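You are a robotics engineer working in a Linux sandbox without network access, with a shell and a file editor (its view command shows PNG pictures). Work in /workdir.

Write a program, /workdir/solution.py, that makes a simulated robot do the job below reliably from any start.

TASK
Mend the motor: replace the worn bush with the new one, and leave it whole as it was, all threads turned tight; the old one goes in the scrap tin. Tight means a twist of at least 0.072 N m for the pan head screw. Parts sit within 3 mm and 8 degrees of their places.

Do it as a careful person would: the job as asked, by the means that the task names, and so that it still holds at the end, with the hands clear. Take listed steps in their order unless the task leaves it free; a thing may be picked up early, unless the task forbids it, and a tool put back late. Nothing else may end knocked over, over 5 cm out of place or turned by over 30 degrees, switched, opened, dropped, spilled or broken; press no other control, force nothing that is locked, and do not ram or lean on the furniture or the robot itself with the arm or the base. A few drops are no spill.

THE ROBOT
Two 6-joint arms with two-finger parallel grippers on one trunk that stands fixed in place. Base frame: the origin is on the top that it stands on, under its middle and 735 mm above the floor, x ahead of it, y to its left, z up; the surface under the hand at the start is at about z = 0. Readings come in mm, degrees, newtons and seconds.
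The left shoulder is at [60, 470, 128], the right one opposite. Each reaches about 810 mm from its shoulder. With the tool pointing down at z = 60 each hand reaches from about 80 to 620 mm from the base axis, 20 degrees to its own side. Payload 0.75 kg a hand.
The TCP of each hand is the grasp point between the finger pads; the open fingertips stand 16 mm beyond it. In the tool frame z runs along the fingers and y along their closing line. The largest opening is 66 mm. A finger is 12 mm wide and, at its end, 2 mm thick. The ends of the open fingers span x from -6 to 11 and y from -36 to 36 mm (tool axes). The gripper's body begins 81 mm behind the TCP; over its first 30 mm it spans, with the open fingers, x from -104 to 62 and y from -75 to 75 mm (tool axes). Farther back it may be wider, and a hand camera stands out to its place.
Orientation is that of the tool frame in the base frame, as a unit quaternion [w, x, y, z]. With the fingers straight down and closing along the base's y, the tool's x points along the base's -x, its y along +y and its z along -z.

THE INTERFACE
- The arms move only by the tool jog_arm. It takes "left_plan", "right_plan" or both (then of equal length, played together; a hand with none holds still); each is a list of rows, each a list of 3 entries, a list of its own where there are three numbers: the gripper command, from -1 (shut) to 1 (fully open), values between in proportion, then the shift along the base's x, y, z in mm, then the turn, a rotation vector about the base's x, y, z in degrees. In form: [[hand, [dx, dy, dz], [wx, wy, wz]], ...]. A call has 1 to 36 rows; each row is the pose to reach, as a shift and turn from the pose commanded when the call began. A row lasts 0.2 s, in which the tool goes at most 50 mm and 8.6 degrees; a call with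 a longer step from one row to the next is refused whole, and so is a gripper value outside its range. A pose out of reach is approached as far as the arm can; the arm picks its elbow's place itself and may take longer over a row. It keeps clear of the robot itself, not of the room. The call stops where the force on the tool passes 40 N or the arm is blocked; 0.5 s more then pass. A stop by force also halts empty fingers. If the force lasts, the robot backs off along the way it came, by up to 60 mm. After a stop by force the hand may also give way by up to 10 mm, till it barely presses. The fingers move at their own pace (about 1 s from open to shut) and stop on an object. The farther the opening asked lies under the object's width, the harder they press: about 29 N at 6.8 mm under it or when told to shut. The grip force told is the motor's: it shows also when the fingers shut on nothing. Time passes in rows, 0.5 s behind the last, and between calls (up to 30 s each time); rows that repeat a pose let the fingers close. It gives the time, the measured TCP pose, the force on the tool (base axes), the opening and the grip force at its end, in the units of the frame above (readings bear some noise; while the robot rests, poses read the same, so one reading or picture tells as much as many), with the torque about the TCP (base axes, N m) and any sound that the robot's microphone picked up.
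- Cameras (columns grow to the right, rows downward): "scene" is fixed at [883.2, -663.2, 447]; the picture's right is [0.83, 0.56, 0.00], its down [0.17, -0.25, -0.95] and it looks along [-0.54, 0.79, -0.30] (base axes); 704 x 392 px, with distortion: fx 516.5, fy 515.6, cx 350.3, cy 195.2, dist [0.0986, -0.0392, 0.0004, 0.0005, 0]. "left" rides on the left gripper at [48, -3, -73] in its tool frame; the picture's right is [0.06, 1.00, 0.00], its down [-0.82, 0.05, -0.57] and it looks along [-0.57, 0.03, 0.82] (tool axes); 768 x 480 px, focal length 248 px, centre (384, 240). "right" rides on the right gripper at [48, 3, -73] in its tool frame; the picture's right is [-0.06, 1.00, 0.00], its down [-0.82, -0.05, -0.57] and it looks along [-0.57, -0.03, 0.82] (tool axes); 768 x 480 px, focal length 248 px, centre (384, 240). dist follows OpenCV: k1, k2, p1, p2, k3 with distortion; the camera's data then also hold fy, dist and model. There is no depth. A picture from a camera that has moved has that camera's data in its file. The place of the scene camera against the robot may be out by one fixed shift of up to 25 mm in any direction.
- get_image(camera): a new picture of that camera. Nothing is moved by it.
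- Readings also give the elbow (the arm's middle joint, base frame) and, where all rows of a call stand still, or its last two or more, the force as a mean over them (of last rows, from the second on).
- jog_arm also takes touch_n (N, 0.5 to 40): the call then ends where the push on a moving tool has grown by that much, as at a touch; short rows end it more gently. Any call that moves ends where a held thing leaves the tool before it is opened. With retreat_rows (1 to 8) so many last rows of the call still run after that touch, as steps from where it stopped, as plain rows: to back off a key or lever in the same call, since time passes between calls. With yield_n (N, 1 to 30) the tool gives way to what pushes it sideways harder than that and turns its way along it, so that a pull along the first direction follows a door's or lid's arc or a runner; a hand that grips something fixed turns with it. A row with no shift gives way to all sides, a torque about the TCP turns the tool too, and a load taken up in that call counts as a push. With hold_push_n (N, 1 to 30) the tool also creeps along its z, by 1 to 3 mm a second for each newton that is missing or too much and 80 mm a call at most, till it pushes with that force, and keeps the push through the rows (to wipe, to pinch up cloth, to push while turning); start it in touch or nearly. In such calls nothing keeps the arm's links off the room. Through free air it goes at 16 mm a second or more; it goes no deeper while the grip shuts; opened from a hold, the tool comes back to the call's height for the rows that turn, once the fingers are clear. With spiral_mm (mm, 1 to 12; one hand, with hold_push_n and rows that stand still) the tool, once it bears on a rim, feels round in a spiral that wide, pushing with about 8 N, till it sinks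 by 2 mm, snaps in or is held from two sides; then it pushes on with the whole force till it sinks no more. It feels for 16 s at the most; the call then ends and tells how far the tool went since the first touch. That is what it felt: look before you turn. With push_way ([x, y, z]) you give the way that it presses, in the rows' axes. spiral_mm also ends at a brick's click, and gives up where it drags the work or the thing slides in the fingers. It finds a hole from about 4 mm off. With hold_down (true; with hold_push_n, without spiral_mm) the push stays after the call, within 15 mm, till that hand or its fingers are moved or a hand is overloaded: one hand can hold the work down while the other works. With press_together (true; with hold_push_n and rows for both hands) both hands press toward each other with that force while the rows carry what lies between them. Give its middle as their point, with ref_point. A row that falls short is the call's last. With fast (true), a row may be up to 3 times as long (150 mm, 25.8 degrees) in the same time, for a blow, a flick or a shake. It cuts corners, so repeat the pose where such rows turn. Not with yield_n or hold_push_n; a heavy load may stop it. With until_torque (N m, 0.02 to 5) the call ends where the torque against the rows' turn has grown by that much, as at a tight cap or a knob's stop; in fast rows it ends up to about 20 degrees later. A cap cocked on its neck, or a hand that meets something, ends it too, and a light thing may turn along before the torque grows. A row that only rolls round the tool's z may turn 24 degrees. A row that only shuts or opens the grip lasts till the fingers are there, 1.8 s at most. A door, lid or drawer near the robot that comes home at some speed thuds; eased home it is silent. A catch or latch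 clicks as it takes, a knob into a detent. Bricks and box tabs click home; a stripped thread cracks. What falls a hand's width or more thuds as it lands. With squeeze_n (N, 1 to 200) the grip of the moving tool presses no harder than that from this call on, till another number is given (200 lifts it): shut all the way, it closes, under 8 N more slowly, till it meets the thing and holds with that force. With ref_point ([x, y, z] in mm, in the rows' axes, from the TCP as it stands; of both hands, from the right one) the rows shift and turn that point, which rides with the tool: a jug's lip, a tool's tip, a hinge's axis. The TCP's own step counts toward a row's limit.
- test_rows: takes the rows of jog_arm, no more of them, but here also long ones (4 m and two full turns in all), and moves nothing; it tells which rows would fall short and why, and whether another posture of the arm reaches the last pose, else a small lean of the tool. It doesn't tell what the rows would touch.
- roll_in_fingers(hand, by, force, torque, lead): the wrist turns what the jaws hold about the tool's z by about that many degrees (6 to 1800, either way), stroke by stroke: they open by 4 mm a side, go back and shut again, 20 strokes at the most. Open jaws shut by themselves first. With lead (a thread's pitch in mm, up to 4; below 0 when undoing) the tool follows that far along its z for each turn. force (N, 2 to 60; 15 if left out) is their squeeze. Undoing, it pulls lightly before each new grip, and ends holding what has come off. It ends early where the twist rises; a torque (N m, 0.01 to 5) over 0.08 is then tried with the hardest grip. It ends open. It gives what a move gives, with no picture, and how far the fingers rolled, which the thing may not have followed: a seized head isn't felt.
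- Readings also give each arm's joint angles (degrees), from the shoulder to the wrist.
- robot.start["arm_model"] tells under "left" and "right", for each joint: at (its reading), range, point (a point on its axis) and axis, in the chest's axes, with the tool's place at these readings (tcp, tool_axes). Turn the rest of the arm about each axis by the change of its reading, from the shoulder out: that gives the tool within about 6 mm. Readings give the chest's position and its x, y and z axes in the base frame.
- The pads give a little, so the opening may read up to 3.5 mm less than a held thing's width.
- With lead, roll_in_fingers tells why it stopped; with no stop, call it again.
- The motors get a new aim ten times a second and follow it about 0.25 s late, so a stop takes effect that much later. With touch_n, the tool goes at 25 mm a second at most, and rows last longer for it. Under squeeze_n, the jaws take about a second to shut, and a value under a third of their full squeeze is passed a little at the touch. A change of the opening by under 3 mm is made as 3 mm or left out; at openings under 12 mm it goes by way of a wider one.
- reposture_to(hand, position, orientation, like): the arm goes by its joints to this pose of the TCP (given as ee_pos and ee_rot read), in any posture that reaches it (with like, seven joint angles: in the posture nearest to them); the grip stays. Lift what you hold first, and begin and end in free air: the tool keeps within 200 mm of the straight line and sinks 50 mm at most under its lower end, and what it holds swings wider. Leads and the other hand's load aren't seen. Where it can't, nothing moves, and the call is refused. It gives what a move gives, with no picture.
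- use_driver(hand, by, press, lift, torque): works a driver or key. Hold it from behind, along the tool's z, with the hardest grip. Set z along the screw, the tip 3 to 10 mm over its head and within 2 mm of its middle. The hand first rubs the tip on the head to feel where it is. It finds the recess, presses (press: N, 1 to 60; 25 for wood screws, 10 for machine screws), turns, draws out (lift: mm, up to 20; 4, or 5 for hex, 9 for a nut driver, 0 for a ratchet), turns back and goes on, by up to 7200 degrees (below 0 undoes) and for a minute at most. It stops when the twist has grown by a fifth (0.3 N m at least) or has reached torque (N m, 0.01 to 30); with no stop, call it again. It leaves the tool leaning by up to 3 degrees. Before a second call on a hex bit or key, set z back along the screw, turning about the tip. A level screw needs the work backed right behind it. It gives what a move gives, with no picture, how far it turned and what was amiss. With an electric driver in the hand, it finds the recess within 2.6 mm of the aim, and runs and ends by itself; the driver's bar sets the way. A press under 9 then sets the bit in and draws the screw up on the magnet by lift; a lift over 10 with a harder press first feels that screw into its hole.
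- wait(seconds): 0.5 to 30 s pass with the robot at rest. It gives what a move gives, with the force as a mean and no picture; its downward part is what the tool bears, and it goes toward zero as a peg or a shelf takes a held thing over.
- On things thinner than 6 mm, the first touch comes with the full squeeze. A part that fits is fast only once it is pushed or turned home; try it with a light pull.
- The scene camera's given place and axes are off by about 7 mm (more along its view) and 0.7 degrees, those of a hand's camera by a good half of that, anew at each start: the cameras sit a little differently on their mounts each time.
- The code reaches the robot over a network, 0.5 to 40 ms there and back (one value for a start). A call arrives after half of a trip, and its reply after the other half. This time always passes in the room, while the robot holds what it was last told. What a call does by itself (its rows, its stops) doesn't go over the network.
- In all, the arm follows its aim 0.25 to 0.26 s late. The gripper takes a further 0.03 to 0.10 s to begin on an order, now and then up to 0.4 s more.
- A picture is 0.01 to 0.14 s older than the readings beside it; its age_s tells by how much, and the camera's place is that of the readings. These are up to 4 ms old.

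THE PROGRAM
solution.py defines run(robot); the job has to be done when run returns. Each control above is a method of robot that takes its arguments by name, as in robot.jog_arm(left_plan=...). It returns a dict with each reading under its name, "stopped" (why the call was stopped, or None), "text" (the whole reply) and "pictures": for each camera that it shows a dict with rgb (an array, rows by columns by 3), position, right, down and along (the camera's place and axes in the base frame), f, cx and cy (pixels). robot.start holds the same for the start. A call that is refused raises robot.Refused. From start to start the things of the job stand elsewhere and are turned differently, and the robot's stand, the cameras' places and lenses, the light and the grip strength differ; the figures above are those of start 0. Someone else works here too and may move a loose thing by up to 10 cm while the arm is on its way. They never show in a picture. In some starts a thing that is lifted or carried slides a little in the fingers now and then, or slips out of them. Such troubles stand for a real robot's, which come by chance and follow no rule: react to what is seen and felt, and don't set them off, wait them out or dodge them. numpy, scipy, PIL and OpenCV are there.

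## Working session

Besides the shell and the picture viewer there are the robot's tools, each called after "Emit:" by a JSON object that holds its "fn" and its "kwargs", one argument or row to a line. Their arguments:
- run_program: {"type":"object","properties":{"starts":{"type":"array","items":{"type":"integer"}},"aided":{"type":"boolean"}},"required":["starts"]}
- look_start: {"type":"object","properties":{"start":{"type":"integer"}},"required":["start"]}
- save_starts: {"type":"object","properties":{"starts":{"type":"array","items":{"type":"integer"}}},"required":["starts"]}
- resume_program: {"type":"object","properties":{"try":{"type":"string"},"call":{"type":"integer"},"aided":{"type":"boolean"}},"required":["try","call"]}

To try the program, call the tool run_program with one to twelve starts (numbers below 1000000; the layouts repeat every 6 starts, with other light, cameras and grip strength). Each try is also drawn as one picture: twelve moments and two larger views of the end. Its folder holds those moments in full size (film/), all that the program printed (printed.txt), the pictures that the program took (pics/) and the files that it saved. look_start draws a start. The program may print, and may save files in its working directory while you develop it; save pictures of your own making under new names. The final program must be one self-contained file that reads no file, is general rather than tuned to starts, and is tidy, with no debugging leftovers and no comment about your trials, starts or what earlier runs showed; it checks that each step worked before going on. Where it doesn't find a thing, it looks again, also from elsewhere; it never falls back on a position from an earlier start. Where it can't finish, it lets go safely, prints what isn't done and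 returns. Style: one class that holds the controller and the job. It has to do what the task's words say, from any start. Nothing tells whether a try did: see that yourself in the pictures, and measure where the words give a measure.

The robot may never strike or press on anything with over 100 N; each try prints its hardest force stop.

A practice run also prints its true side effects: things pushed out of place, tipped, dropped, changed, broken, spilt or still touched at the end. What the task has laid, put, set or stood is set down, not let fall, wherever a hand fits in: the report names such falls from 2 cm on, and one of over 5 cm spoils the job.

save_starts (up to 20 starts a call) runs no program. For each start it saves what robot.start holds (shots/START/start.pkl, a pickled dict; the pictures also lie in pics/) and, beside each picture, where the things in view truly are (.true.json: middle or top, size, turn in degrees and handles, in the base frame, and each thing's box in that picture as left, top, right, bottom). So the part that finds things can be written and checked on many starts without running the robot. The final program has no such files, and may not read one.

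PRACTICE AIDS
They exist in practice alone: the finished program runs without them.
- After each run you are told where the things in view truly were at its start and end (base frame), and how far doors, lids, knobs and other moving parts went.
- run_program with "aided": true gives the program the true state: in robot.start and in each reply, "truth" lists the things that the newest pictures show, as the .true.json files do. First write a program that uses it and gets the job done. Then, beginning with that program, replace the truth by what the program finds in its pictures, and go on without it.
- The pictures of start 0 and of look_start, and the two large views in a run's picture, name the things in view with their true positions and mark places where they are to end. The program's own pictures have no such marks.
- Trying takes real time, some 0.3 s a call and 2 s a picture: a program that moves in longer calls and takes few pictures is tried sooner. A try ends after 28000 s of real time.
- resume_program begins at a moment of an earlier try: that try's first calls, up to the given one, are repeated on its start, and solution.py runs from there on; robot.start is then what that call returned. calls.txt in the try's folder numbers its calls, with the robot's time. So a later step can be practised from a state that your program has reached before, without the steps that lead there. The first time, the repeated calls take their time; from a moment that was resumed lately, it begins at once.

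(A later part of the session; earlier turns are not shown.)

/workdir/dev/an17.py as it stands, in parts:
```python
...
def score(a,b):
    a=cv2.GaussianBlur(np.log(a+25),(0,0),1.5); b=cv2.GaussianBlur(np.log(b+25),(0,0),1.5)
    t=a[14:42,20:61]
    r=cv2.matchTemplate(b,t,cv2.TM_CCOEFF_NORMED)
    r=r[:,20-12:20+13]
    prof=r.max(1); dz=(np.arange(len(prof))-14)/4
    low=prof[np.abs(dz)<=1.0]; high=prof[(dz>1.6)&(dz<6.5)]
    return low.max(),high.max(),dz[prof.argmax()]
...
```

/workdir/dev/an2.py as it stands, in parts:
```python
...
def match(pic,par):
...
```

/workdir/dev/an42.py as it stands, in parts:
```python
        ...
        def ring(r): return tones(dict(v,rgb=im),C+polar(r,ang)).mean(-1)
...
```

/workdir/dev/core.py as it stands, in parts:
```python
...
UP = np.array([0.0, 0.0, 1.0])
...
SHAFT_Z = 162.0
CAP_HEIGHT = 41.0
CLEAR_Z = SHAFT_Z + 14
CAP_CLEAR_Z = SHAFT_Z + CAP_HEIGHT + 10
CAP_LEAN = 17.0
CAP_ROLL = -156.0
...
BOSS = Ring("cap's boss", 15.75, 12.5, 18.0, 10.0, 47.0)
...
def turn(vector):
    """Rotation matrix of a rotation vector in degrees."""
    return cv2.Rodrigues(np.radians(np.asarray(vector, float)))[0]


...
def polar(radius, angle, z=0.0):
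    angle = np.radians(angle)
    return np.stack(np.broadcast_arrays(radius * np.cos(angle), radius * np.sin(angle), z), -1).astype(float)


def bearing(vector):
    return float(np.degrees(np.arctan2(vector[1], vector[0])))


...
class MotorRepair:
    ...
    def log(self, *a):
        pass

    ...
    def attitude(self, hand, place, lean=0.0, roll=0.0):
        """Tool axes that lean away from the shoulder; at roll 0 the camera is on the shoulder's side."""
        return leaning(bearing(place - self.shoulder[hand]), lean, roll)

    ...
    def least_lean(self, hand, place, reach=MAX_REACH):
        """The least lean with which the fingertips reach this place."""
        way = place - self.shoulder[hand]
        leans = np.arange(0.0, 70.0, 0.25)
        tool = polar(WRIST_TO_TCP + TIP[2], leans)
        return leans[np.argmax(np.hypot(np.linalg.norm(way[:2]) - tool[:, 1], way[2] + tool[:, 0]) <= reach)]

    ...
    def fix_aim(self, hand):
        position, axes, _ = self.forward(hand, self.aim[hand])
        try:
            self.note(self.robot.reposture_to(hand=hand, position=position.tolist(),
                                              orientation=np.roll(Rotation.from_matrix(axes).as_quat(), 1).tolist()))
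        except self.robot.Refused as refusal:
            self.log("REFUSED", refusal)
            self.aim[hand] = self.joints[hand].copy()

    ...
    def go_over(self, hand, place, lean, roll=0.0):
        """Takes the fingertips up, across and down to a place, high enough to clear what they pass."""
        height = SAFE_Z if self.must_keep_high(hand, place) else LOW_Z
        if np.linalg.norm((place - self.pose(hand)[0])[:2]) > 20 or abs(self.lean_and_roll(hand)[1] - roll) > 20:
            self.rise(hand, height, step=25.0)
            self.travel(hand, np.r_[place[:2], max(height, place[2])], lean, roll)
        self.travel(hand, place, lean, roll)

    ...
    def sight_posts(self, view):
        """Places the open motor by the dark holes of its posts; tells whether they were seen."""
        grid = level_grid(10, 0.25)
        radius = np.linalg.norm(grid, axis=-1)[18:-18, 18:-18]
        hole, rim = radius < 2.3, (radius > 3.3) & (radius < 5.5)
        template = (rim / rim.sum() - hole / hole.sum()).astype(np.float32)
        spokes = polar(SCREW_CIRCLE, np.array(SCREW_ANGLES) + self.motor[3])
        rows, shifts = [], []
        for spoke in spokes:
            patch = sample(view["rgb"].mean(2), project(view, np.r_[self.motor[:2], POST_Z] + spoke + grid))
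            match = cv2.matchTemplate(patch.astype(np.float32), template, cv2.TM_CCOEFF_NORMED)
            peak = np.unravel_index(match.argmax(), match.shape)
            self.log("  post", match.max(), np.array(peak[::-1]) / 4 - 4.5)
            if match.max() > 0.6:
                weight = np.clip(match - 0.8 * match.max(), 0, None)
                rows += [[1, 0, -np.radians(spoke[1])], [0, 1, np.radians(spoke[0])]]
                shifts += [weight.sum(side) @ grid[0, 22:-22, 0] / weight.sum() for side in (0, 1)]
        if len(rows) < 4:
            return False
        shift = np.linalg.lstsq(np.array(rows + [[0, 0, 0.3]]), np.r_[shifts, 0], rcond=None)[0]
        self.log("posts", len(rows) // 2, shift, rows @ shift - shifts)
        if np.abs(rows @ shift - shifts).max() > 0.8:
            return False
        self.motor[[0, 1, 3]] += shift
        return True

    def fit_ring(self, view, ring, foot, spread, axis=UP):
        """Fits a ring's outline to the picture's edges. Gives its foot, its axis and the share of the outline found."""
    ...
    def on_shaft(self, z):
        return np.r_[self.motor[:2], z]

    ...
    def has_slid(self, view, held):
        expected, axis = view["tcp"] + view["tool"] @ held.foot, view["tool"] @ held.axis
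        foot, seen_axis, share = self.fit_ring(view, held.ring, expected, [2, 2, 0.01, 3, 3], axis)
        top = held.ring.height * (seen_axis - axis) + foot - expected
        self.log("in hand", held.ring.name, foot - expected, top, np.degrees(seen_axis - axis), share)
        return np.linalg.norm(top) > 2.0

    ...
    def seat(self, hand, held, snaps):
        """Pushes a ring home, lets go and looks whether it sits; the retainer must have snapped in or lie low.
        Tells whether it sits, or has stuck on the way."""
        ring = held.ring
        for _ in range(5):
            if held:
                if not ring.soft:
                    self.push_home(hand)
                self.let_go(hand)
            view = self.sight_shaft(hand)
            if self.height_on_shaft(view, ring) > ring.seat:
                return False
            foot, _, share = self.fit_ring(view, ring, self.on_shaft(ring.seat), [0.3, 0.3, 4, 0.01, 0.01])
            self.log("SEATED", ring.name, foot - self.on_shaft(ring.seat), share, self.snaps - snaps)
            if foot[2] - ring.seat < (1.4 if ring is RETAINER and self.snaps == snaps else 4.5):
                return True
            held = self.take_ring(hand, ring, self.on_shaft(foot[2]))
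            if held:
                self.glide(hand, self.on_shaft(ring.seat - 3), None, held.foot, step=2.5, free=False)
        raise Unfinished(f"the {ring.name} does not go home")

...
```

```bash
cd /workdir && sed -n 1300,1790p dev/core.py; cat dev/devtools.py dev/full.py
```

```text
                    self.set_down(hand, held, self.beside_motor(LAYOUT[ring]))
                elif self.seat(hand, held, snaps):
                    return
        raise Unfinished(f"the {ring.name} does not go on the shaft")

    def locate_tin(self, hand):
        for view in self.views_round(hand, self.beside_motor((-30, 280))):
            tin = self.find_tin(view)
            if tin is not None:
                return tin
        raise Unfinished("the scrap tin was not found")

    def scrap(self, hand, ring):
        """Stands a ring in the tin, once the tin's floor is seen below it."""
        for _ in range(5):
            tin = self.locate_tin(hand)
            with suppress(Slipped):
                held = self.pick_up(hand, ring)
                self.carry(hand, held, tin + 40 * UP)
                self.set_down(hand, held, tin if self.tin_is_there(self.look(hand), tin) else self.beside_motor(LAYOUT[ring]))
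            if np.linalg.norm((self.places[ring] - tin)[:2]) < min(TIN_SIZE) / 2 - ring.radius:
                return self.withdraw(hand)
        raise Unfinished(f"the {ring.name} could not be put in the tin")

    # ---------------------------------------------------------------- cap

    def cap_in_hand(self, view, cap):
        """Corrects the place and axes of the held cap's top in the tool's frame by its vents."""
        top, axes = view["tcp"] + view["tool"] @ cap.top, view["tool"] @ cap.axes
        found = self.find_cap(view, top[2], top)
        if found is None:
            self.log("cap in hand not seen")
            return cap
        seen = found[1] @ about_z(90 * round(wrap(bearing(axes[:, 0]) - bearing(found[1][:, 0])) / 90))
        self.log("cap in hand", found[0] - top, turn_of(seen @ axes.T), len(found[2]))
        return Cap(view["tool"].T @ (found[0] - view["tcp"]), view["tool"].T @ seen)

    def cap_yaw(self, hand, place, seen=None):
        """The yaw that the cap has at a place, as it swings with the arm; or the nearest one that fits the axes seen."""
        yaw = self.motor[3] + bearing(place - self.shoulder[hand]) - bearing(self.motor[:3] - self.shoulder[hand])
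        return yaw if seen is None else yaw + wrap(bearing(seen[:, 0]) - yaw, 90)

    def grip_cap(self, hand, top, yaw):
        """Grips the cap by its boss. Gives how it is held, or None."""
        if not self.grasp_upright(hand, BOSS, top, self.facing_out(hand, top, CAP_LEAN)):
            return None
        view = self.look(hand)
        return self.cap_in_hand(view, Cap(self.in_tool(hand, top), view["tool"].T @ about_z(yaw)))

    def carry_cap(self, hand, cap, top):
        """Carries the cap over the shaft's height till its top is at a place. Gives the tool's axes there."""
        (origin, first), last = self.pose(hand, cap.top), about_z(self.cap_yaw(hand, top)) @ cap.axes.T
        self.bring(hand, cap.top, [(np.r_[origin[:2], CAP_CLEAR_Z], first), (np.r_[top[:2], CAP_CLEAR_Z], last), (top, last)])
        return last

    def locate_cap(self, hand):
        """Finds the cap on the board: from close above where it was left, else from higher up and all round.
        Gives its top's middle and its yaw."""
        level = BOARD_Z + CAP_HEIGHT
        near = np.r_[self.places[BOSS][:2], level]
        search = self.views_round(hand, near)
        while True:
            if near is not None and np.linalg.norm(near[:2] - self.motor[:2]) > 120:
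                self.set_gap(hand, BOSS.opening)
                self.go_over(hand, near + 65 * UP, CAP_LEAN, CAP_ROLL)
                found = self.find_cap(self.look(hand), level, near)
                if found is not None and abs(found[0][2] - level) < 12:
                    self.places[BOSS] = np.r_[found[0][:2], BOARD_Z]
                    return np.r_[found[0][:2], level], self.cap_yaw(hand, near, found[1])
            view = next(search, None)
            if view is None:
                raise Unfinished("the cap was not found standing on the board")
            found = self.find_cap(view, level)
            near = None if found is None else np.r_[found[0][:2], level]

    def sight_cap_from_above(self, hand):
        """The middle and axes of the cap's top, or None if it isn't on the motor. Also gives the angles of the
        screws that stand in their posts: their heads show about as plainly as when they had just been undone."""
        self.set_gap(hand, FULL_GAP)
        outlines = []
        for short in (25, 0, 12, 50):
            self.go_over(hand, self.on_shaft(SHAFT_Z + 20) + polar(short, bearing(self.shoulder[hand] - self.motor[:3])), CAP_LEAN, CAP_ROLL)
            view = self.look(hand)
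            found = self.sight_cap(view)
            if found:
                outlines.append(self.head_outlines(view))
            if len(outlines) == 2:
                self.plain_head = self.plain_head or np.mean(outlines)
                self.log("standing", *(np.array(outlines) / self.plain_head), self.plain_head)
                return *found[:2], np.compress(np.mean(outlines, 0) > 0.72 * self.plain_head, SCREW_ANGLES)
        return None

    def lift_cap(self, hand):
        """Lifts the cap off the motor, its loose screws hanging in it. Gives how it is held, or None if it is not there.
        If the motor's weight hangs on, puts it back. Screws that have dropped back into their posts may catch
        the thread, so any further lift begins with undoing them."""
        for _ in range(5):
            found = self.sight_cap_from_above(hand)
            if found and self.screws_may_hold:
                for angle in found[2]:
                    with suppress(Unfinished):
                        self.spin_screw(hand, angle, -1, 450, THREAD_LENGTH - 1)
                found = self.sight_cap_from_above(hand)
            if found is None:
                return None
            cap = self.grip_cap(hand, found[0], self.cap_yaw(hand, self.motor[:3], found[1]))
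            self.screws_may_hold = cap is not None
            if cap:
                top, axes = self.pose(hand, cap.top)
                self.glide(hand, top + 16 * UP, axes, cap.top, step=3, free=False)
                self.log("cap lift", self.pose(hand, cap.top)[0] - top, self.reading[hand + "_ft_force"])
                if self.pose(hand, cap.top)[0][2] < top[2] + 9 or self.reading[hand + "_ft_force"][2] < -7:
                    self.glide(hand, top - UP, axes, cap.top, step=3, free=False)
                    self.let_go(hand)
                elif self.draw_off(hand, cap.top, about_z(self.motor[3]) @ cap.axes.T, CAP_CLEAR_Z - 6):
                    return cap
        raise Unfinished("the cap does not come off")

    def stand_cap(self, hand, cap):
        top = self.beside_motor(LAYOUT[BOSS]) + CAP_HEIGHT * UP
        self.land(hand, top, self.carry_cap(hand, cap, top + 12 * UP), cap.top)

    def park_cap(self, hand):
        """Takes the cap from the motor, or from wherever it has got to, and sees that it stands on its place."""
        for _ in range(6):
            with suppress(Slipped):
                cap = self.is_at_shaft(BOSS) and self.lift_cap(hand)
                if not cap:
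                    top, yaw = self.locate_cap(hand)
                    if np.linalg.norm(self.places[BOSS] - self.beside_motor(LAYOUT[BOSS])) < 18:
                        return top
                    cap = self.grip_cap(hand, top, yaw)
                if cap:
                    self.stand_cap(hand, cap)
        raise Unfinished("the cap could not be laid out")

    def take_cap_off(self, hand):
        self.places[BOSS] = self.on_shaft(BOARD_Z)
        self.park_cap(hand)

    def sight_screw(self, hand, near, reach):
        return self.find_screw(self.look_down(hand, near, 130), near, reach)

    def search_screw(self, hand):
        for view in self.views_round(hand, self.beside_motor((20, -190))):
            found = self.find_screw(view, np.r_[view["tcp"][:2], BOARD_Z], 130)
            if found and self.lean_for(hand, found[0], CAP_ROLL, 13.0) == 13.0:
                found = self.sight_screw(hand, found[0], 24)
                if found:
                    return found
        raise Unfinished("a screw that fell out of the cap was not found")

    def take_stray(self, hand, head, axis):
        """Moves a screw off the cap's top: by its head, shank or ends, whichever keeps the fingers clear of the boss."""
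        def room(ring, place, way):
            fingers = place + np.linspace(-5, 5, 5)[:, None, None] * way + np.outer([-1, 1], np.cross(UP, way)) * (ring.opening / 2 + 2)
            return min(22.0, np.linalg.norm((fingers - self.places[BOSS])[..., :2], axis=-1).min())

        grips = zip(SCREW_GRIPS, head - np.outer([2, 10, 7], axis), (axis, axis, np.cross(UP, axis)))
        slant = 12 * unit(np.cross(UP, head - self.places[BOSS]))
        self.move_to_stage(hand, *max(grips, key=lambda grip: room(*grip)), slant)

    def insert_screw(self, hand, ground, axis, hole):
        """Takes a staged screw by its head and hangs it in a hole of the parked cap."""
        if not self.grasp_aslant(hand, SCREW_HEAD, ground, axis):
            return
        axis = unit(self.pose(hand)[1].T @ (axis + 0.17 * UP) * [1, 0, 1])
        tip = self.in_tool(hand, ground + SCREW_HEAD.radius * UP) * [1, 0, 1] - (SCREW_LENGTH + 2) * axis
        self.log("screw in hand", tip, axis, self.gap(hand))
        axes = self.upright(hand, axis, hole, CAP_ROLL)
        self.poise(hand, hole, axes)
        found = self.find_cap(self.look(hand), hole[2], self.places[BOSS])
        if found is not None:
            hole = min(found[0] + polar(SCREW_CIRCLE, SCREW_ANGLES) @ found[1].T, key=lambda each: np.linalg.norm(each - hole))
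        self.glide(hand, hole + 4 * UP, axes, tip, step=8, free=False)
        self.settle(hand, hole + 3 * UP, axes, tip, within=0.5, height=1.5, tries=10)
        if self.press_down(hand, hole - 4 * UP, axes, tip, hole[2] - 2, (0.8, 1.3, 1.8, 2.3)):
            self.press_down(hand, hole - 10 * UP, axes, tip, hole[2] - 7, (0.8, 1.3))
        self.let_go(hand)

    def restore_screws(self, hand):
        """Sees that a screw hangs in each hole of the parked cap, and puts back any that has been thrown out."""
        for _ in range(24):
            with suppress(Slipped):
                near = self.places[BOSS] + CAP_HEIGHT * UP
                view = self.look_down(hand, near, 145)
                found = self.find_cap(view, near[2], near)
                if found is None or np.linalg.norm(found[0] - near) > 12:
                    self.park_cap(hand)
                    continue
                holes, stray = self.survey_cap(view, *found[:2])
                if not holes and not stray:
                    return
                lying = holes and self.sight_screw(hand, self.beside_motor(STAGE[hand]), 40)
                if stray and not lying:
                    self.take_stray(hand, *stray)
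                    continue
                lying = lying or self.search_screw(hand)
                if self.is_staged(hand, *lying):
                    self.insert_screw(hand, *lying, holes[0])
                else:
                    self.move_to_stage(hand, SCREW_HEAD, *lying)
        raise Unfinished("a screw that fell out of the cap could not be put back")

    def screw_heads(self, view, feet, axis):
        """How far each screw's head is seen from where it is expected, and whether it was seen at all."""
        offsets, shares = [], []
        for foot in feet:
            fits = [self.fit_ring(view, SCREW_HEAD, foot + start, [1.5, 1.5, 0.01, 0.01, 0.01], axis)
                    for start in np.r_[[[0, 0, 0]], polar(1.3, [0, 120, 240])]]
            seen, _, share = max(fits, key=lambda fit: fit[2])
            offsets.append(seen - foot)
            shares.append(share)
        self.log("heads", np.array(offsets)[:, :2].round(1).tolist(), np.array(shares))
        return np.array(offsets), np.array(shares) > 0.7

    def screw_tips(self, view, cap):
        """The middle and axes of the tips of the screws that hang in the cap's wide holes, in the tool's frame."""
        top, axes = view["tcp"] + view["tool"] @ cap.top, view["tool"] @ cap.axes
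        holes = polar(SCREW_CIRCLE, SCREW_ANGLES)
        offsets, seen = self.screw_heads(view, top + holes @ axes.T, axes[:, 2])
        offsets = offsets @ axes * seen[:, None] * [1, 1, 0]

        def misses(values):
            return np.linalg.norm(offsets - np.r_[values[:2], 0] - np.radians(values[2]) * np.cross(UP, holes), axis=1) * seen

        values = least_squares(lambda v: np.r_[misses(v) ** 2, 0.05 * v], np.zeros(3)).x
        self.log("pattern", values, misses(values))
        return cap.top + cap.axes @ np.r_[values[:2], -SCREW_LENGTH], cap.axes @ about_z(values[2])

    def watch_cap(self, hand):
        """Brings a hand's camera level with the cap, where it sees all four screws against the room, and looks."""
        side = self.motor[3] + 90 * np.sign(self.shoulder[hand][1])
        axes = leaning(side + 210, 80)
        camera = self.motor[:3] + polar(135, side, 11)
        self.set_gap(hand, 4)
        self.glide(hand, camera - 70 * axes[:, 2] + 30 * UP, axes, CAMERA_AT[hand], step=20)
        self.glide(hand, camera, axes, CAMERA_AT[hand], step=10)
        self.settle(hand, camera, axes, CAMERA_AT[hand], within=2.0, height=1.5, tries=8)
        return self.look(hand)

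    def stop_watching(self, hand):
        place = self.pose(hand, CAMERA_AT[hand])[0]
        self.glide(hand, self.pose(hand)[0] + polar(80, bearing(place - self.motor[:3]), 40))
        self.glide(hand, self.resting_place(hand), self.attitude(hand, self.resting_place(hand)))

    def hover_cap(self, hand, tips, pattern):
        """Settles the screws' tips just over the posts, slanted against the tilt that dipping them will bring.
        Taps can't undo a wrong slant, so after too many the cap is brought down anew."""
        place = self.on_shaft(POST_Z + 5.5)
        axes = turn(0.9 * unit(np.cross(place - self.shoulder[hand], UP))) @ about_z(self.motor[3]) @ pattern.T
        for attempt in range(4):
            if attempt:
                self.glide(hand, place + 14 * UP, axes, tips, step=5, free=False)
                self.glide(hand, place + 2 * UP, axes, tips, step=3, free=False)
            if self.settle(hand, place, axes, tips, within=0.9, height=2.0, angle=1.2, tries=8):
                return

    def dip_cap(self, hand, tips, pattern):
        """Lowers the cap by the smallest taps of the shoulder till its screws reach into the posts.
        While their tips are still clear, the wrist keeps them over the holes."""
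        rest, eagerness = self.aim[hand].copy(), 0.5
        for _ in range(30):
            middle, axes = self.pose(hand, tips)
            levels = middle[2] + polar(SCREW_CIRCLE, SCREW_ANGLES) @ (axes @ pattern)[2]
            self.log("tap", eagerness, middle - self.on_shaft(POST_Z), wrap(bearing(axes @ pattern[:, 0]) - self.motor[3]), np.ptp(levels))
< truncated lines 267-299 >
...= [np.max(levels * (cv2.blur(hidden(hole + aside * across, 3.5), (9, 3)).max(1) > 0.6)) for hole in holes]
        self.log("heights", np.array(heights), holes[:, 2] - CAP_Z, aside)
        return np.array(heights), holes

    def enter_screws(self, hand, cap, empty):
        """Dips the cap till each screw is in its post; one that has missed it is pushed up and stands proud.
        Gives how the cap is held, or None."""
        for _ in range(3):
            view = self.look(hand)
            cap = self.cap_in_hand(view, cap)
            tips, pattern = self.screw_tips(view, cap)
            self.hover_cap(hand, tips, pattern)
            hanging, holes = self.head_heights(hand, cap, empty)
            unraised = hanging[np.linalg.norm(holes - empty["at"], axis=1).argsort()[:2]].min()
            self.dip_cap(hand, tips, pattern)
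            heights, holes = self.head_heights(hand, cap, empty)
            seats = holes[:, 2] + heights - unraised
            entered = np.maximum(holes[:, 2], CAP_Z + THREAD_LENGTH)
            self.log("VERDICT", seats - entered)
            if np.all((seats > holes[:, 2] - 2) & (seats < entered + 1.4)):
                return cap
            self.send(hand, [np.r_[self.aim[hand][0], self.height_tap(hand, 7), self.aim[hand][2:]]])
        return None

    def work_cap_down(self, hand, cap):
        """Stirs the held cap, lightly at first and then bearing on it, till its skirt drops over the motor's rim."""
        axes, limit = about_z(self.motor[3]) @ cap.axes.T, CAP_Z + 0.7
        self.press_down(hand, self.on_shaft(CAP_Z - 3), axes, cap.top, limit, (0.6, 1.0))
        for step in range(24):
            self.log("working", self.pose(hand, cap.top)[0] - self.on_shaft(CAP_Z), self.reading[hand + "_ft_force"])
            if self.pose(hand, cap.top)[0][2] < limit:
                return
            self.follow(hand, [(self.on_shaft(CAP_Z - 4) + polar(1.4 + step / 20, 45 * step), axes)], cap.top, free=False)

    def seat_cap(self, hand, cap):
        """Works the cap home, lets go and looks whether it sits low and level. Tells whether its screws all stand."""
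        for _ in range(4):
            if cap:
                with suppress(Slipped):
                    self.work_cap_down(hand, cap)
                    self.let_go(hand)
            found = self.sight_cap_from_above(hand)
            if found and len(found[2]) < len(SCREW_ANGLES):
                return False
            if found and found[0][2] < CAP_Z + 1.0 and np.linalg.norm(turn_of(found[1])[:2]) < 1.1:
                return True
            cap = self.grip_cap(hand, self.motor[:3], self.motor[3])
        raise Unfinished("the cap does not go home")

    def lower_cap(self, hand, helper, cap):
        """Lowers the held cap over the shaft while the other hand's camera watches its screws enter their posts.
        Gives how the cap is held then, or None if they did not."""
        try:
            empty = self.watch_cap(helper)
            cap = self.cap_in_hand(self.look(hand), cap)
            self.glide(hand, self.on_shaft(CAP_Z + 21), about_z(self.motor[3]) @ cap.axes.T, cap.top, step=8, free=False)
            return self.enter_screws(hand, cap, empty)
        finally:
            self.stop_watching(helper)

    def put_cap_on(self, hand, helper):
        """Takes the cap from the board and seats it on the motor, with each screw in its post."""
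        for attempt in range(6):
            with suppress(Slipped):
                if attempt:
                    self.park_cap(hand)
                self.restore_screws(hand)
                self.set_gap(hand, BOSS.opening)
                self.sight_shaft(hand, CAP_LEAN, CAP_ROLL)
                cap = self.grip_cap(hand, *self.locate_cap(hand))
                if cap is None:
                    continue
                axes = self.carry_cap(hand, cap, self.on_shaft(CAP_CLEAR_Z))
                entered = self.lower_cap(hand, helper, cap)
                if entered and self.seat_cap(hand, entered):
                    return
                if not entered and self.draw_off(hand, cap.top, axes, CAP_CLEAR_Z - 6):
                    self.stand_cap(hand, cap)
        raise Unfinished("the cap's screws could not be brought into their posts")

    # ---------------------------------------------------------------- survey

    def find_motor(self):
        for x, y in LOOKOUTS:
            self.travel("right", np.array([x, y, SAFE_Z]), 8.0, 0.0)
            found = self.find_cap(self.look("right"), CAP_Z)
            self.log("lookout", x, y, None if found is None else (found[0], len(found[2])))
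            if found is not None and len(found[2]) >= 20:
                return np.r_[found[0][:2], CAP_Z, bearing(found[1][:, 0])]
        raise Unfinished("the motor was not found")

    def learn_arm(self, hand, motor):
        """Calibrates an arm from its fingertips over the bare board and from views of the cap."""
        side = np.sign(self.shoulder[hand][1])
        for dx, dy, z in ((-40, 200, 90), (-20, 240, 70), (-60, 170, 70), (0, 200, 110), (-50, 260, 60), (-30, 180, 130)):
            place = np.r_[motor[:2] + [dx, side * (dy - 20 * (side + 1))], z]
            self.travel(hand, np.r_[place[:2], max(z, self.pose(hand)[0][2])], 0.0, 0.0)
            self.travel(hand, place, 0.0, 0.0)
            view = self.look(hand)
            corners = self.find_fingertips(view)
            self.log("fingertips", hand, corners is not None)
            if corners is not None:
                break
        else:
            raise Unfinished(f"the {hand} camera does not make out the fingertips")
        self.wood[hand] = np.median(hue(tones(view, np.r_[view["tcp"][:2], BOARD_Z] + level_grid(15, 3))), (0, 1))
        fingertips, sightings = [(view, corners)], []
        self.calibrate(hand, fingertips, sightings, motor)
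        self.rise(hand, SAFE_Z, step=25.0)
        back = unit((self.shoulder[hand] - motor[:3]) * [1, 1, 0])
        for short, height, lean, roll in CAP_VIEWS[hand]:
            self.travel(hand, motor[:3] + short * back + height * UP, lean, roll)
            view = self.look(hand)
            found = self.find_cap(view, CAP_Z, motor[:3])
            self.log("  vents", None if found is None else len(found[2]))
            if found is not None:
                sightings.append((view, found[2], found[3]))
                motor = self.calibrate(hand, fingertips, sightings, motor)
        if len(sightings) < 4:
            raise Unfinished(f"the {hand} camera does not make out the cap")
        return motor

    def survey(self):
        """Calibrates both arms on the motor, and swings them about their bases till they agree on its place."""
        for hand in HANDS:
            self.fix_aim(hand)
        self.withdraw("left")
        right = self.learn_arm("right", self.find_motor())
        self.withdraw("right")
        left = self.learn_arm("left", right)
        self.withdraw("left")
        arms = {"left": left[:3] - self.shoulder["left"], "right": right[:3] - self.shoulder["right"]}
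        swings = np.degrees(np.linalg.solve(np.c_[np.cross(UP, arms["left"]), np.cross(arms["right"], UP)][:2], (right - left)[:2]))
        for hand, swing in zip(HANDS, swings):
            self.errors[hand][0] += swing * self.chain[hand]["axes"][0, 2]
        self.motor = np.r_[self.shoulder["right"] + about_z(swings[1]) @ arms["right"], right[3] + swings[1]]
        self.log("SURVEY", swings, self.motor)

    # ---------------------------------------------------------------- the job

    def steps(self):
        """The job in its order: what each step is called, its method and its arguments."""
        screws = list(enumerate(SCREW_ANGLES, 1))
        return [
            ("find the motor", self.survey),
            *((f"undo screw {number}", self.undo_screw, "right", angle) for number, angle in screws),
            ("take the cap off", self.take_cap_off, "right"),
            *((f"take the {ring.name} off", self.take_off, "right", ring) for ring in (SLINGER, RETAINER, FELT, WORN_BUSH)),
            ("make way for the left hand", self.withdraw, "right"),
            ("put the worn bush in the scrap tin", self.scrap, "left", WORN_BUSH),
            ("fetch the new bush", self.hand_over, "left", NEW_BUSH),
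            *((f"put the {ring.name} on", self.put_on, "right", ring) for ring in (NEW_BUSH, FELT, RETAINER, SLINGER)),
            ("put the cap on", self.put_cap_on, "right", "left"),
            *((f"tighten screw {number}", self.tighten_screw, "right", angle) for number, angle in screws),
            ("take the hand away", self.withdraw, "right")]

    def stand_down(self, hand):
        """Lowers what a hand holds till it bears on something, lets go of it and withdraws."""
        try:
            if self.load[hand]:
                place, lean = self.pose(hand)[0], self.lean_and_roll(hand)[0]
                for z in np.arange(place[2] - 6, BOARD_Z - 6, -6):
                    self.travel(hand, np.r_[place[:2], z], lean, step=3, free=False)
                    if self.pose(hand)[0][2] > z + 7:
                        break
            self.let_go(hand, self.gap(hand) + 10)
            self.withdraw(hand)
        except (Unfinished, self.robot.Refused) as reason:
            print(f"The {hand} hand is not clear: {reason}.")

    def mend(self):
        steps = self.steps()
        for done, (_, method, *arguments) in enumerate(steps):
            try:
                method(*arguments)
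            except (Unfinished, self.robot.Refused) as reason:
                for hand in HANDS:
                    self.stand_down(hand)
                print(f"Stopped: {reason}. Not done: {'; '.join(step[0] for step in steps[done:])}.")
                return
        print("The new bush is in, the motor is whole with its screws tight, and the worn bush is in the scrap tin.")


def run(robot):
    MotorRepair(robot).mend()


import pickle, time, traceback, glob
np.set_printoptions(precision=2, suppress=True, linewidth=220)
class Counted:
    def __init__(s, r): s.r=r; s.n=0; s.start=r.start; s.Refused=r.Refused; s.truth=None; s.f=None
    def __getattr__(s, k):
        f=getattr(s.r,k)
        def g(**kw):
            o=f(**kw); s.n+=1
            if o.get('truth'): s.truth=o['truth']
            return o
        return g
class Dev(MotorRepair):
    def __init__(s, robot, resume=None):
        s.lf=open('log.txt','w'); s.snaps=0; s.views=[]; s.rec=[]; s.t0=time.time(); s.verbose=False
        r=Counted(robot)
        if resume:
            st=pickle.load(open(resume,'rb')); r.n=st.pop('n'); s.__dict__.update(st); s.robot=r; s.load={h:None for h in HANDS}; s.places={q:st.get('places',{})[q.name] for q in (SLINGER,FELT,RETAINER,WORN_BUSH,NEW_BUSH,BOSS,SCREW_HEAD) if q.name in st.get('places',{})}
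        else: super().__init__(r)
    def log(s,*a):
        if not s.verbose and isinstance(a[0],str) and a[0].startswith('  '): return
        print(f'[{s.robot.n} {s.reading["t"]:.0f}s]',*[round(float(x),2) if isinstance(x,(float,np.floating)) else x for x in a],file=s.lf,flush=True)
    def note(s,reply):
        o=super().note(reply)
        if 'heard' in reply.get('text',''): s.log('HEARD',reply['text'].partition('heard:')[2].split('\n')[0],reply.get('heard'))
        return o
    def send(s,hand,aims,gaps=None,**o):
        q0=s.joints[hand].copy(); a0=s.aim[hand].copy(); ok=super().send(hand,aims,gaps,**o); r=s.reading
        s.rec.append(dict(hand=hand,q0=q0,a0=a0,aims=np.array(aims),q=s.joints[hand].copy(),F=r[hand+'_ft_force'],M=r[hand+'_moment'],t=r['t'],ok=ok,n=s.robot.n,gap=s.gap(hand))); return ok
    def look(s,hand):
        v=super().look(hand); v['id']=len(s.views)
        s.views.append(dict(v,rgb=v['rgb'].astype(np.uint8),n=s.robot.n,truth=s.robot.truth,motor=None if s.motor is None else s.motor.copy(),errors=s.errors[hand].copy())); s.log('view',v['id'],hand,'tip',v['tcp']+v['tool']@TIP,'gap',v['gap']); return v
    def tr(s,*names):
        T=s.robot.truth
        if isinstance(T,dict): T=T.get('things',T)
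        return [(t['name'][-8:],t.get('centre'),t.get('yaw'),t.get('tilt')) for t in (T or []) if any(n in t['name'] for n in names) and 'centre' in t]
    def screw_heads_(s,view,feet,axis):
        s.log('true heads',[(t['centre'],t['tilt']) for t in s.robot.truth or [] if ('head' in t['name'] or 'cap' in t['name']) and 'centre' in t]); return super().screw_heads(view,feet,axis)
    def st(s,h,tag=''):
        o=s.reading; p,R=s.pose(h)
        s.log(tag,'tip',p,'z',R[:,2],'q',s.joints[h],'F',o[h+'_ft_force'],'M',o[h+'_moment'],'gap',o[h+'_finger_gap'],o[h+'_gripper_force'],o['stopped'] or '')
    def extra(s):
        return ' | '.join(l for l in s.reading['text'].split('\n') if not l.startswith(('left_','right_','t:','chest')))
    def checkpoint(s,name):
        st={k:v for k,v in s.__dict__.items() if k not in('robot','lf','views','t0','verbose','rec','load')}; st['n']=s.robot.n
        st['reading']={k:v for k,v in s.reading.items() if k!='pictures'}
        st={k:({kk.name:vv for kk,vv in v.items()} if k=='places' else v) for k,v in st.items()}
        pickle.dump(st,open(f'ck_{name}.pkl','wb')); s.log('CHECKPOINT',name,'call',s.robot.n)
    def guarded(s,f):
        try: f()
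        except Exception: s.log(traceback.format_exc())
        s.log('real',time.time()-s.t0); pickle.dump(s.views,open('views.pkl','wb')); pickle.dump((s.rec,s.chain),open('rec.pkl','wb'))
def heads(s):
    T=[t for t in s.robot.truth or [] if 'centre' in t]
    cap=[t for t in T if 'end cap' in t['name']]; H=[t for t in T if 'head' in t['name']]
    out=[]
    for a in SCREW_ANGLES:
        h=[t for t in H if abs(wrap(bearing(np.array(t['centre'])-[430,-50,0])-a))<30]
        out.append((h[0]['centre'][2],h[0]['tilt']) if h else None)
    return [(t['centre'],t['tilt']) for t in cap],out
class D2(Dev):
    offs=[]
    def head_heights(s,hand,cap,empty):
        h=super().head_heights(hand,cap,empty); s.views[-1].update(cap=s.pose(hand,cap.top)[0],capaxes=s.pose(hand)[1]@cap.axes,empty=empty['id'],heights=h[0]); s.log('TRUE',heads(s)); return h
    def screw_tips(s,view,cap):
        t,p=super().screw_tips(view,cap)
        if s.offs:
            o=s.offs.pop(0); t=t+p@np.array(o); s.log('OFFSET',o)
        return t,p
def T(s,*n):
    return [(t['name'][-8:],t['centre'],t['tilt']) for t in s.robot.truth or [] if any(k in t['name'] for k in n) and 'centre' in t]
NAMES='cal u225 u45 u315 u135 capoff off0 off1 off2 off3 way scrap swap on0 on1 on2 on3 capon t225 t45 t315 t135 end'.split()
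def go(s):
    steps=s.steps()
    if not hasattr(s,'step'): s.step=0
    while s.step<len(steps):
        name=NAMES[s.step]; _,f,*a=steps[s.step]; f(*a); s.step+=1; s.checkpoint(name)
        s.log('TRUTH',T(s,'head','cap','customer') if name[0] in 'cute' else T(s,'bush','felt','retainer','slinger','customer'))
RESUME=None
def run(robot):
    s=D2(robot,RESUME); s.guarded(lambda: go(s))
```

```bash
cd /workdir && cat > dev/build.py <<'EOF'
import ast, re, sys
src = open('/workdir/dev/core.py').read()
tree = ast.parse(src)
lines = src.split('\n')
drop = set()
def is_log(n):
    return isinstance(n, ast.Expr) and isinstance(n.value, ast.Call) and isinstance(n.value.func, ast.Attribute) and n.value.func.attr == 'log'
for n in ast.walk(tree):
    for field in ('body', 'orelse', 'finalbody'):
        b = getattr(n, field, None)
        if isinstance(b, list) and b and all(is_log(x) for x in b):
            sys.exit(f'empty block at {n.lineno}')
    if is_log(n):
        drop |= set(range(n.lineno - 1, n.end_lineno))
    if isinstance(n, ast.FunctionDef) and n.name == 'log':
        drop |= set(range(n.lineno - 1, n.end_lineno + 1))
out = '\n'.join(l for i, l in enumerate(lines) if i not in drop)
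out = out.replace('except self.robot.Refused as refusal:', 'except self.robot.Refused:')
out = out.rstrip('\n') + '\n'
tree = ast.parse(out)
# unused names
loads = {n.id for n in ast.walk(tree) if isinstance(n, ast.Name) and isinstance(n.ctx, ast.Load)}
attrs = {n.attr for n in ast.walk(tree) if isinstance(n, ast.Attribute) and isinstance(n.ctx, ast.Load)}
for n in tree.body:
    if isinstance(n, (ast.Import, ast.ImportFrom)):
        for a in n.names:
            if (a.asname or a.name) not in loads: print('unused import', a.name)
    if isinstance(n, ast.Assign):
        for t in n.targets:
            if isinstance(t, ast.Name) and t.id not in loads: print('unused const', t.id)
    if isinstance(n, (ast.FunctionDef, ast.ClassDef)) and n.name not in loads and n.name != 'run': print('unused', n.name)
    if isinstance(n, ast.ClassDef):
        for f in n.body:
            if isinstance(f, ast.FunctionDef) and f.name not in attrs and f.name != '__init__': print('unused method', f.name)
for f in ast.walk(tree):
    if isinstance(f, ast.FunctionDef):
        st = {n.id for n in ast.walk(f) if isinstance(n, ast.Name) and isinstance(n.ctx, ast.Store)} | {a.arg for a in f.args.args}
        ld = {n.id for n in ast.walk(f) if isinstance(n, ast.Name) and isinstance(n.ctx, ast.Load)}
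        u = st - ld - {'_', 'self'}
        if u: print('unused locals in', f.name, u)
for n in ast.walk(tree):
    if isinstance(n, ast.Attribute) and isinstance(n.ctx, ast.Store) and n.attr not in attrs: print('unused attr', n.attr)
assert 'log(' not in out.replace('np.log(', '')
open(sys.argv[1] if len(sys.argv) > 1 else '/workdir/solution.py', 'w').write(out)
print(len(out.split('\n')), 'lines, longest', max(map(len, out.split('\n'))))
EOF
python3 dev/build.py /tmp/final.py; sed -n 1564,1602p dev/core.py; awk 'length>130' /tmp/final.py | wc -l
```

```text
unused locals in sight_posts {'peak'}
unused locals in has_slid {'share'}
unused locals in seat {'share'}
1733 lines, longest 142
            levels = middle[2] + polar(SCREW_CIRCLE, SCREW_ANGLES) @ (axes @ pattern)[2]
            self.log("tap", eagerness, middle - self.on_shaft(POST_Z), wrap(bearing(axes @ pattern[:, 0]) - self.motor[3]), np.ptp(levels))
            if levels.max() < POST_Z - 2.6:
                return
            joints = self.joints[hand]
            if levels.min() > POST_Z:
                position, _, jacobian = self.forward(hand, joints + self.errors[hand][:6])
                lever = jacobian[:3, 3:] + np.radians(np.cross(jacobian[3:, 3:].T, middle - position)).T
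                miss = np.r_[self.motor[:2] - middle[:2], wrap(self.motor[3] - bearing(axes @ pattern[:, 0]))]
                rest[3:] += 0.4 * np.linalg.solve(np.r_[lever[:2], jacobian[5:, 3:]], miss)
            rest[1] = joints[1] + (self.band(hand, joints) + self.band_shift[hand]).mean(0)[1]
            self.send(hand, [np.r_[rest[0], self.height_tap(hand, -eagerness), rest[2:]], rest.copy()])
            sunk = middle[2] - self.pose(hand, tips)[0][2]
            eagerness += 0.5 * (int(sunk < 0.5) - int(sunk > 1.8))

    def head_heights(self, hand, cap, empty):
        """How high each screw stands over the held cap: seen from the side, by what it hides of an empty view.
        Also gives the places of their holes."""
        view = self.look(empty["hand"])
        now, room = (cv2.GaussianBlur(np.log(each["rgb"] + 25), (0, 0), 0.7) for each in (view, empty))
        now -= np.median((now - room)[np.abs(room.mean(2) - 4.9) < 0.5], axis=0)
        darkest, brightest = cv2.erode(room, None), cv2.dilate(room, None)
        top, axes = self.pose(hand, cap.top)
        holes = top + polar(SCREW_CIRCLE, SCREW_ANGLES) @ (axes @ cap.axes).T
        across, levels = unit(np.cross(UP, top - view["at"])), np.arange(0, 11, 0.25)

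        def hidden(middle, half_width):
            cut = middle + np.arange(-half_width, half_width + 0.1, 0.25)[:, None] * across + levels[:, None, None] * UP
            seen, behind = colours(now, project(view, cut)), project(empty, cut - view["at"] + empty["at"])
            change = np.maximum(seen - colours(brightest, behind), colours(darkest, behind) - seen).max(2)
            return (change > 0.12).astype(np.float32)

        boss = np.where(np.abs(np.arange(-19, 19.1, 0.25)) < 16.5, 1.0, -1.0)
        aside = np.correlate(hidden(top, 25)[levels > 7].mean(0) - 0.5, boss).argmax() / 4 - 6
        heights = [np.max(levels * (cv2.blur(hidden(hole + aside * across, 3.5), (9, 3)).max(1) > 0.6)) for hole in holes]
        self.log("heights", np.array(heights), holes[:, 2] - CAP_Z, aside)
        return np.array(heights), holes

    def enter_screws(self, hand, cap, empty):
8
```

```bash
cd /workdir && python3 - <<'EOF'
p='dev/core.py'; s=open(p).read()
s=s.replace('''            peak = np.unravel_index(match.argmax(), match.shape)
            self.log("  post", match.max(), np.array(peak[::-1]) / 4 - 4.5)
''','''            self.log("  post", match.max())
''')
s=s.replace('''        foot, seen_axis, share = self.fit_ring(view, held.ring, expected''','''        foot, seen_axis, _ = self.fit_ring(view, held.ring, expected''')
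s=s.replace('''np.degrees(seen_axis - axis), share)''','''np.degrees(seen_axis - axis))''')
s=s.replace('''            foot, _, share = self.fit_ring(view, ring, self.on_shaft(ring.seat), [0.3, 0.3, 4, 0.01, 0.01])
            self.log("SEATED", ring.name, foot - self.on_shaft(ring.seat), share, self.snaps - snaps)''','''            foot = self.fit_ring(view, ring, self.on_shaft(ring.seat), [0.3, 0.3, 4, 0.01, 0.01])[0]
            self.log("SEATED", ring.name, foot - self.on_shaft(ring.seat), self.snaps - snaps)''')
s='''"""Replaces the worn bush of a motor that stands on the board, with its shaft up.

Both arms are first calibrated on their fingertips and on the vents of the motor's cap. The right hand then undoes
the four screws with its fingers, lifts the cap with the screws hanging in it, and lays out the oil slinger, the
retainer, the felt ring and the worn bush. The left hand takes the worn bush to the scrap tin and brings the new one.
The right hand puts the parts back in their order, lowers the cap while the left hand's camera watches the screws
enter their posts, and turns them tight. Lengths are in mm and angles in degrees, in the base frame.
"""
'''+s
open(p,'w').write(s)
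EOF
python3 dev/build.py /tmp/final.py; awk 'length>130 {print FILENAME": "FNR": "$0}' /tmp/final.py; grep -n '#' /tmp/final.py | grep -v -- '-----'
```

```text
1740 lines, longest 142
/tmp/final.py: 218:         best = max(best, (score.max(), np.unravel_index(score.argmax(), score.shape), (cos, sin) @ ways), key=lambda entry: entry[0])
/tmp/final.py: 448:         swing = np.linalg.norm(np.r_[last - first, rest]) + abs(bearing(place - self.shoulder[hand]) - bearing(origin - self.shoulder[hand]))
/tmp/final.py: 453:             poses.append((way, turn(rest * (1 - share * straighten)) @ self.attitude(hand, way, max(lean, self.least_lean(hand, way)), roll)))
/tmp/final.py: 740:                 free &= np.linalg.norm((places - place)[..., :2], axis=-1) > (52 if other is BOSS else other.radius) + ring.radius - 3
/tmp/final.py: 750:             facing = polar(ring.radius, bearing(view["at"] - foot) + np.arange(-50, 51, 10), np.linspace(0.2, 0.8, 9)[:, None] * ring.height)
/tmp/final.py: 1351:             self.go_over(hand, self.on_shaft(SHAFT_Z + 20) + polar(short, bearing(self.shoulder[hand] - self.motor[:3])), CAP_LEAN, CAP_ROLL)
/tmp/final.py: 1423:             fingers = place + np.linspace(-5, 5, 5)[:, None, None] * way + np.outer([-1, 1], np.cross(UP, way)) * (ring.opening / 2 + 2)
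/tmp/final.py: 1688:         swings = np.degrees(np.linalg.solve(np.c_[np.cross(UP, arms["left"]), np.cross(arms["right"], UP)][:2], (right - left)[:2]))
54:# A torque stop goes by what exceeds the wrist's friction: at FIRM the true twist has already passed TIGHT.
55:# The strokes that follow aim for TIGHT as told by the stop itself, which is close to what the fingers can hold.
64:# Places of the fingertips for calibration: short of the cap, height over it, lean and roll.
69:# hold: height of the fingertips over the foot; opening: the gap at which they pass it, and pass between the posts;
70:# seat: height of the foot in the motor; lead: height of the first narrow bore over the foot;
71:# tint: logarithms of the wall's red/green, green/blue and brightness against the board's;
72:# mouth: the bore at the foot, if the two ends differ.
86:# Where the parts are laid out, from the motor's axis. Both arms reach the bushes' place.
90:# Each hand's free place for turning a fallen thing, and the way along which the tool has room to slant there.
94:# A thing in the fingers, in the tool's frame.
227:# Points on the open motor, from the foot of its axis: the shaft, the posts, the body and its box.
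```

```bash
cd /workdir && python3 - <<'EOF'
p='dev/core.py'; s=open(p).read()
def rep(a,b):
    global s
    assert s.count(a)==1,(s.count(a),a)
    s=s.replace(a,b)
rep('''        best = max(best, (score.max(), np.unravel_index(score.argmax(), score.shape), (cos, sin) @ ways), key=lambda entry: entry[0])
''','''        cell = np.unravel_index(score.argmax(), score.shape)
        best = max(best, (score[cell], cell, (cos, sin) @ ways), key=lambda entry: entry[0])
''')
rep('''        swing = np.linalg.norm(np.r_[last - first, rest]) + abs(bearing(place - self.shoulder[hand]) - bearing(origin - self.shoulder[hand]))
''','''        swing = (np.linalg.norm(np.r_[last - first, rest])
                 + abs(bearing(place - self.shoulder[hand]) - bearing(origin - self.shoulder[hand])))
''')
rep('''            poses.append((way, turn(rest * (1 - share * straighten)) @ self.attitude(hand, way, max(lean, self.least_lean(hand, way)), roll)))
''','''            axes = self.attitude(hand, way, max(lean, self.least_lean(hand, way)), roll)
            poses.append((way, turn(rest * (1 - share * straighten)) @ axes))
''')
rep('''                free &= np.linalg.norm((places - place)[..., :2], axis=-1) > (52 if other is BOSS else other.radius) + ring.radius - 3
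''','''                radius = CAP_RADIUS if other is BOSS else other.radius
                free &= np.linalg.norm((places - place)[..., :2], axis=-1) > radius + ring.radius - 3
''')
rep('''CAP_HEIGHT = 41.0
''','''CAP_HEIGHT = 41.0
CAP_RADIUS = 52.0
''')
rep('''            facing = polar(ring.radius, bearing(view["at"] - foot) + np.arange(-50, 51, 10), np.linspace(0.2, 0.8, 9)[:, None] * ring.height)
''','''            facing = polar(ring.radius, bearing(view["at"] - foot) + np.arange(-50, 51, 10),
                           np.linspace(0.2, 0.8, 9)[:, None] * ring.height)
''')
rep('''            self.go_over(hand, self.on_shaft(SHAFT_Z + 20) + polar(short, bearing(self.shoulder[hand] - self.motor[:3])), CAP_LEAN, CAP_ROLL)
''','''            place = self.on_shaft(SHAFT_Z + 20) + polar(short, bearing(self.shoulder[hand] - self.motor[:3]))
            self.go_over(hand, place, CAP_LEAN, CAP_ROLL)
''')
rep('''            fingers = place + np.linspace(-5, 5, 5)[:, None, None] * way + np.outer([-1, 1], np.cross(UP, way)) * (ring.opening / 2 + 2)
''','''            sides = np.outer([-1, 1], np.cross(UP, way)) * (ring.opening / 2 + 2)
            fingers = place + np.linspace(-5, 5, 5)[:, None, None] * way + sides
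''')
rep('''        swings = np.degrees(np.linalg.solve(np.c_[np.cross(UP, arms["left"]), np.cross(arms["right"], UP)][:2], (right - left)[:2]))
''','''        levers = np.c_[np.cross(UP, arms["left"]), np.cross(arms["right"], UP)]
        swings = np.degrees(np.linalg.solve(levers[:2], (right - left)[:2]))
''')
open(p,'w').write(s)
EOF
python3 dev/build.py && python3 -m py_compile solution.py && cp dev/core.py dev/core_v13.py && cp solution.py dev/final_v13.py; grep -n "open(\|pickle\|truth\|print(" solution.py
```

```text
1749 lines, longest 129
1732:            print(f"The {hand} hand is not clear: {reason}.")
1742:                print(f"Stopped: {reason}. Not done: {'; '.join(step[0] for step in steps[done:])}.")
1744:        print("The new bush is in, the motor is whole with its screws tight, and the worn bush is in the scrap tin.")
```

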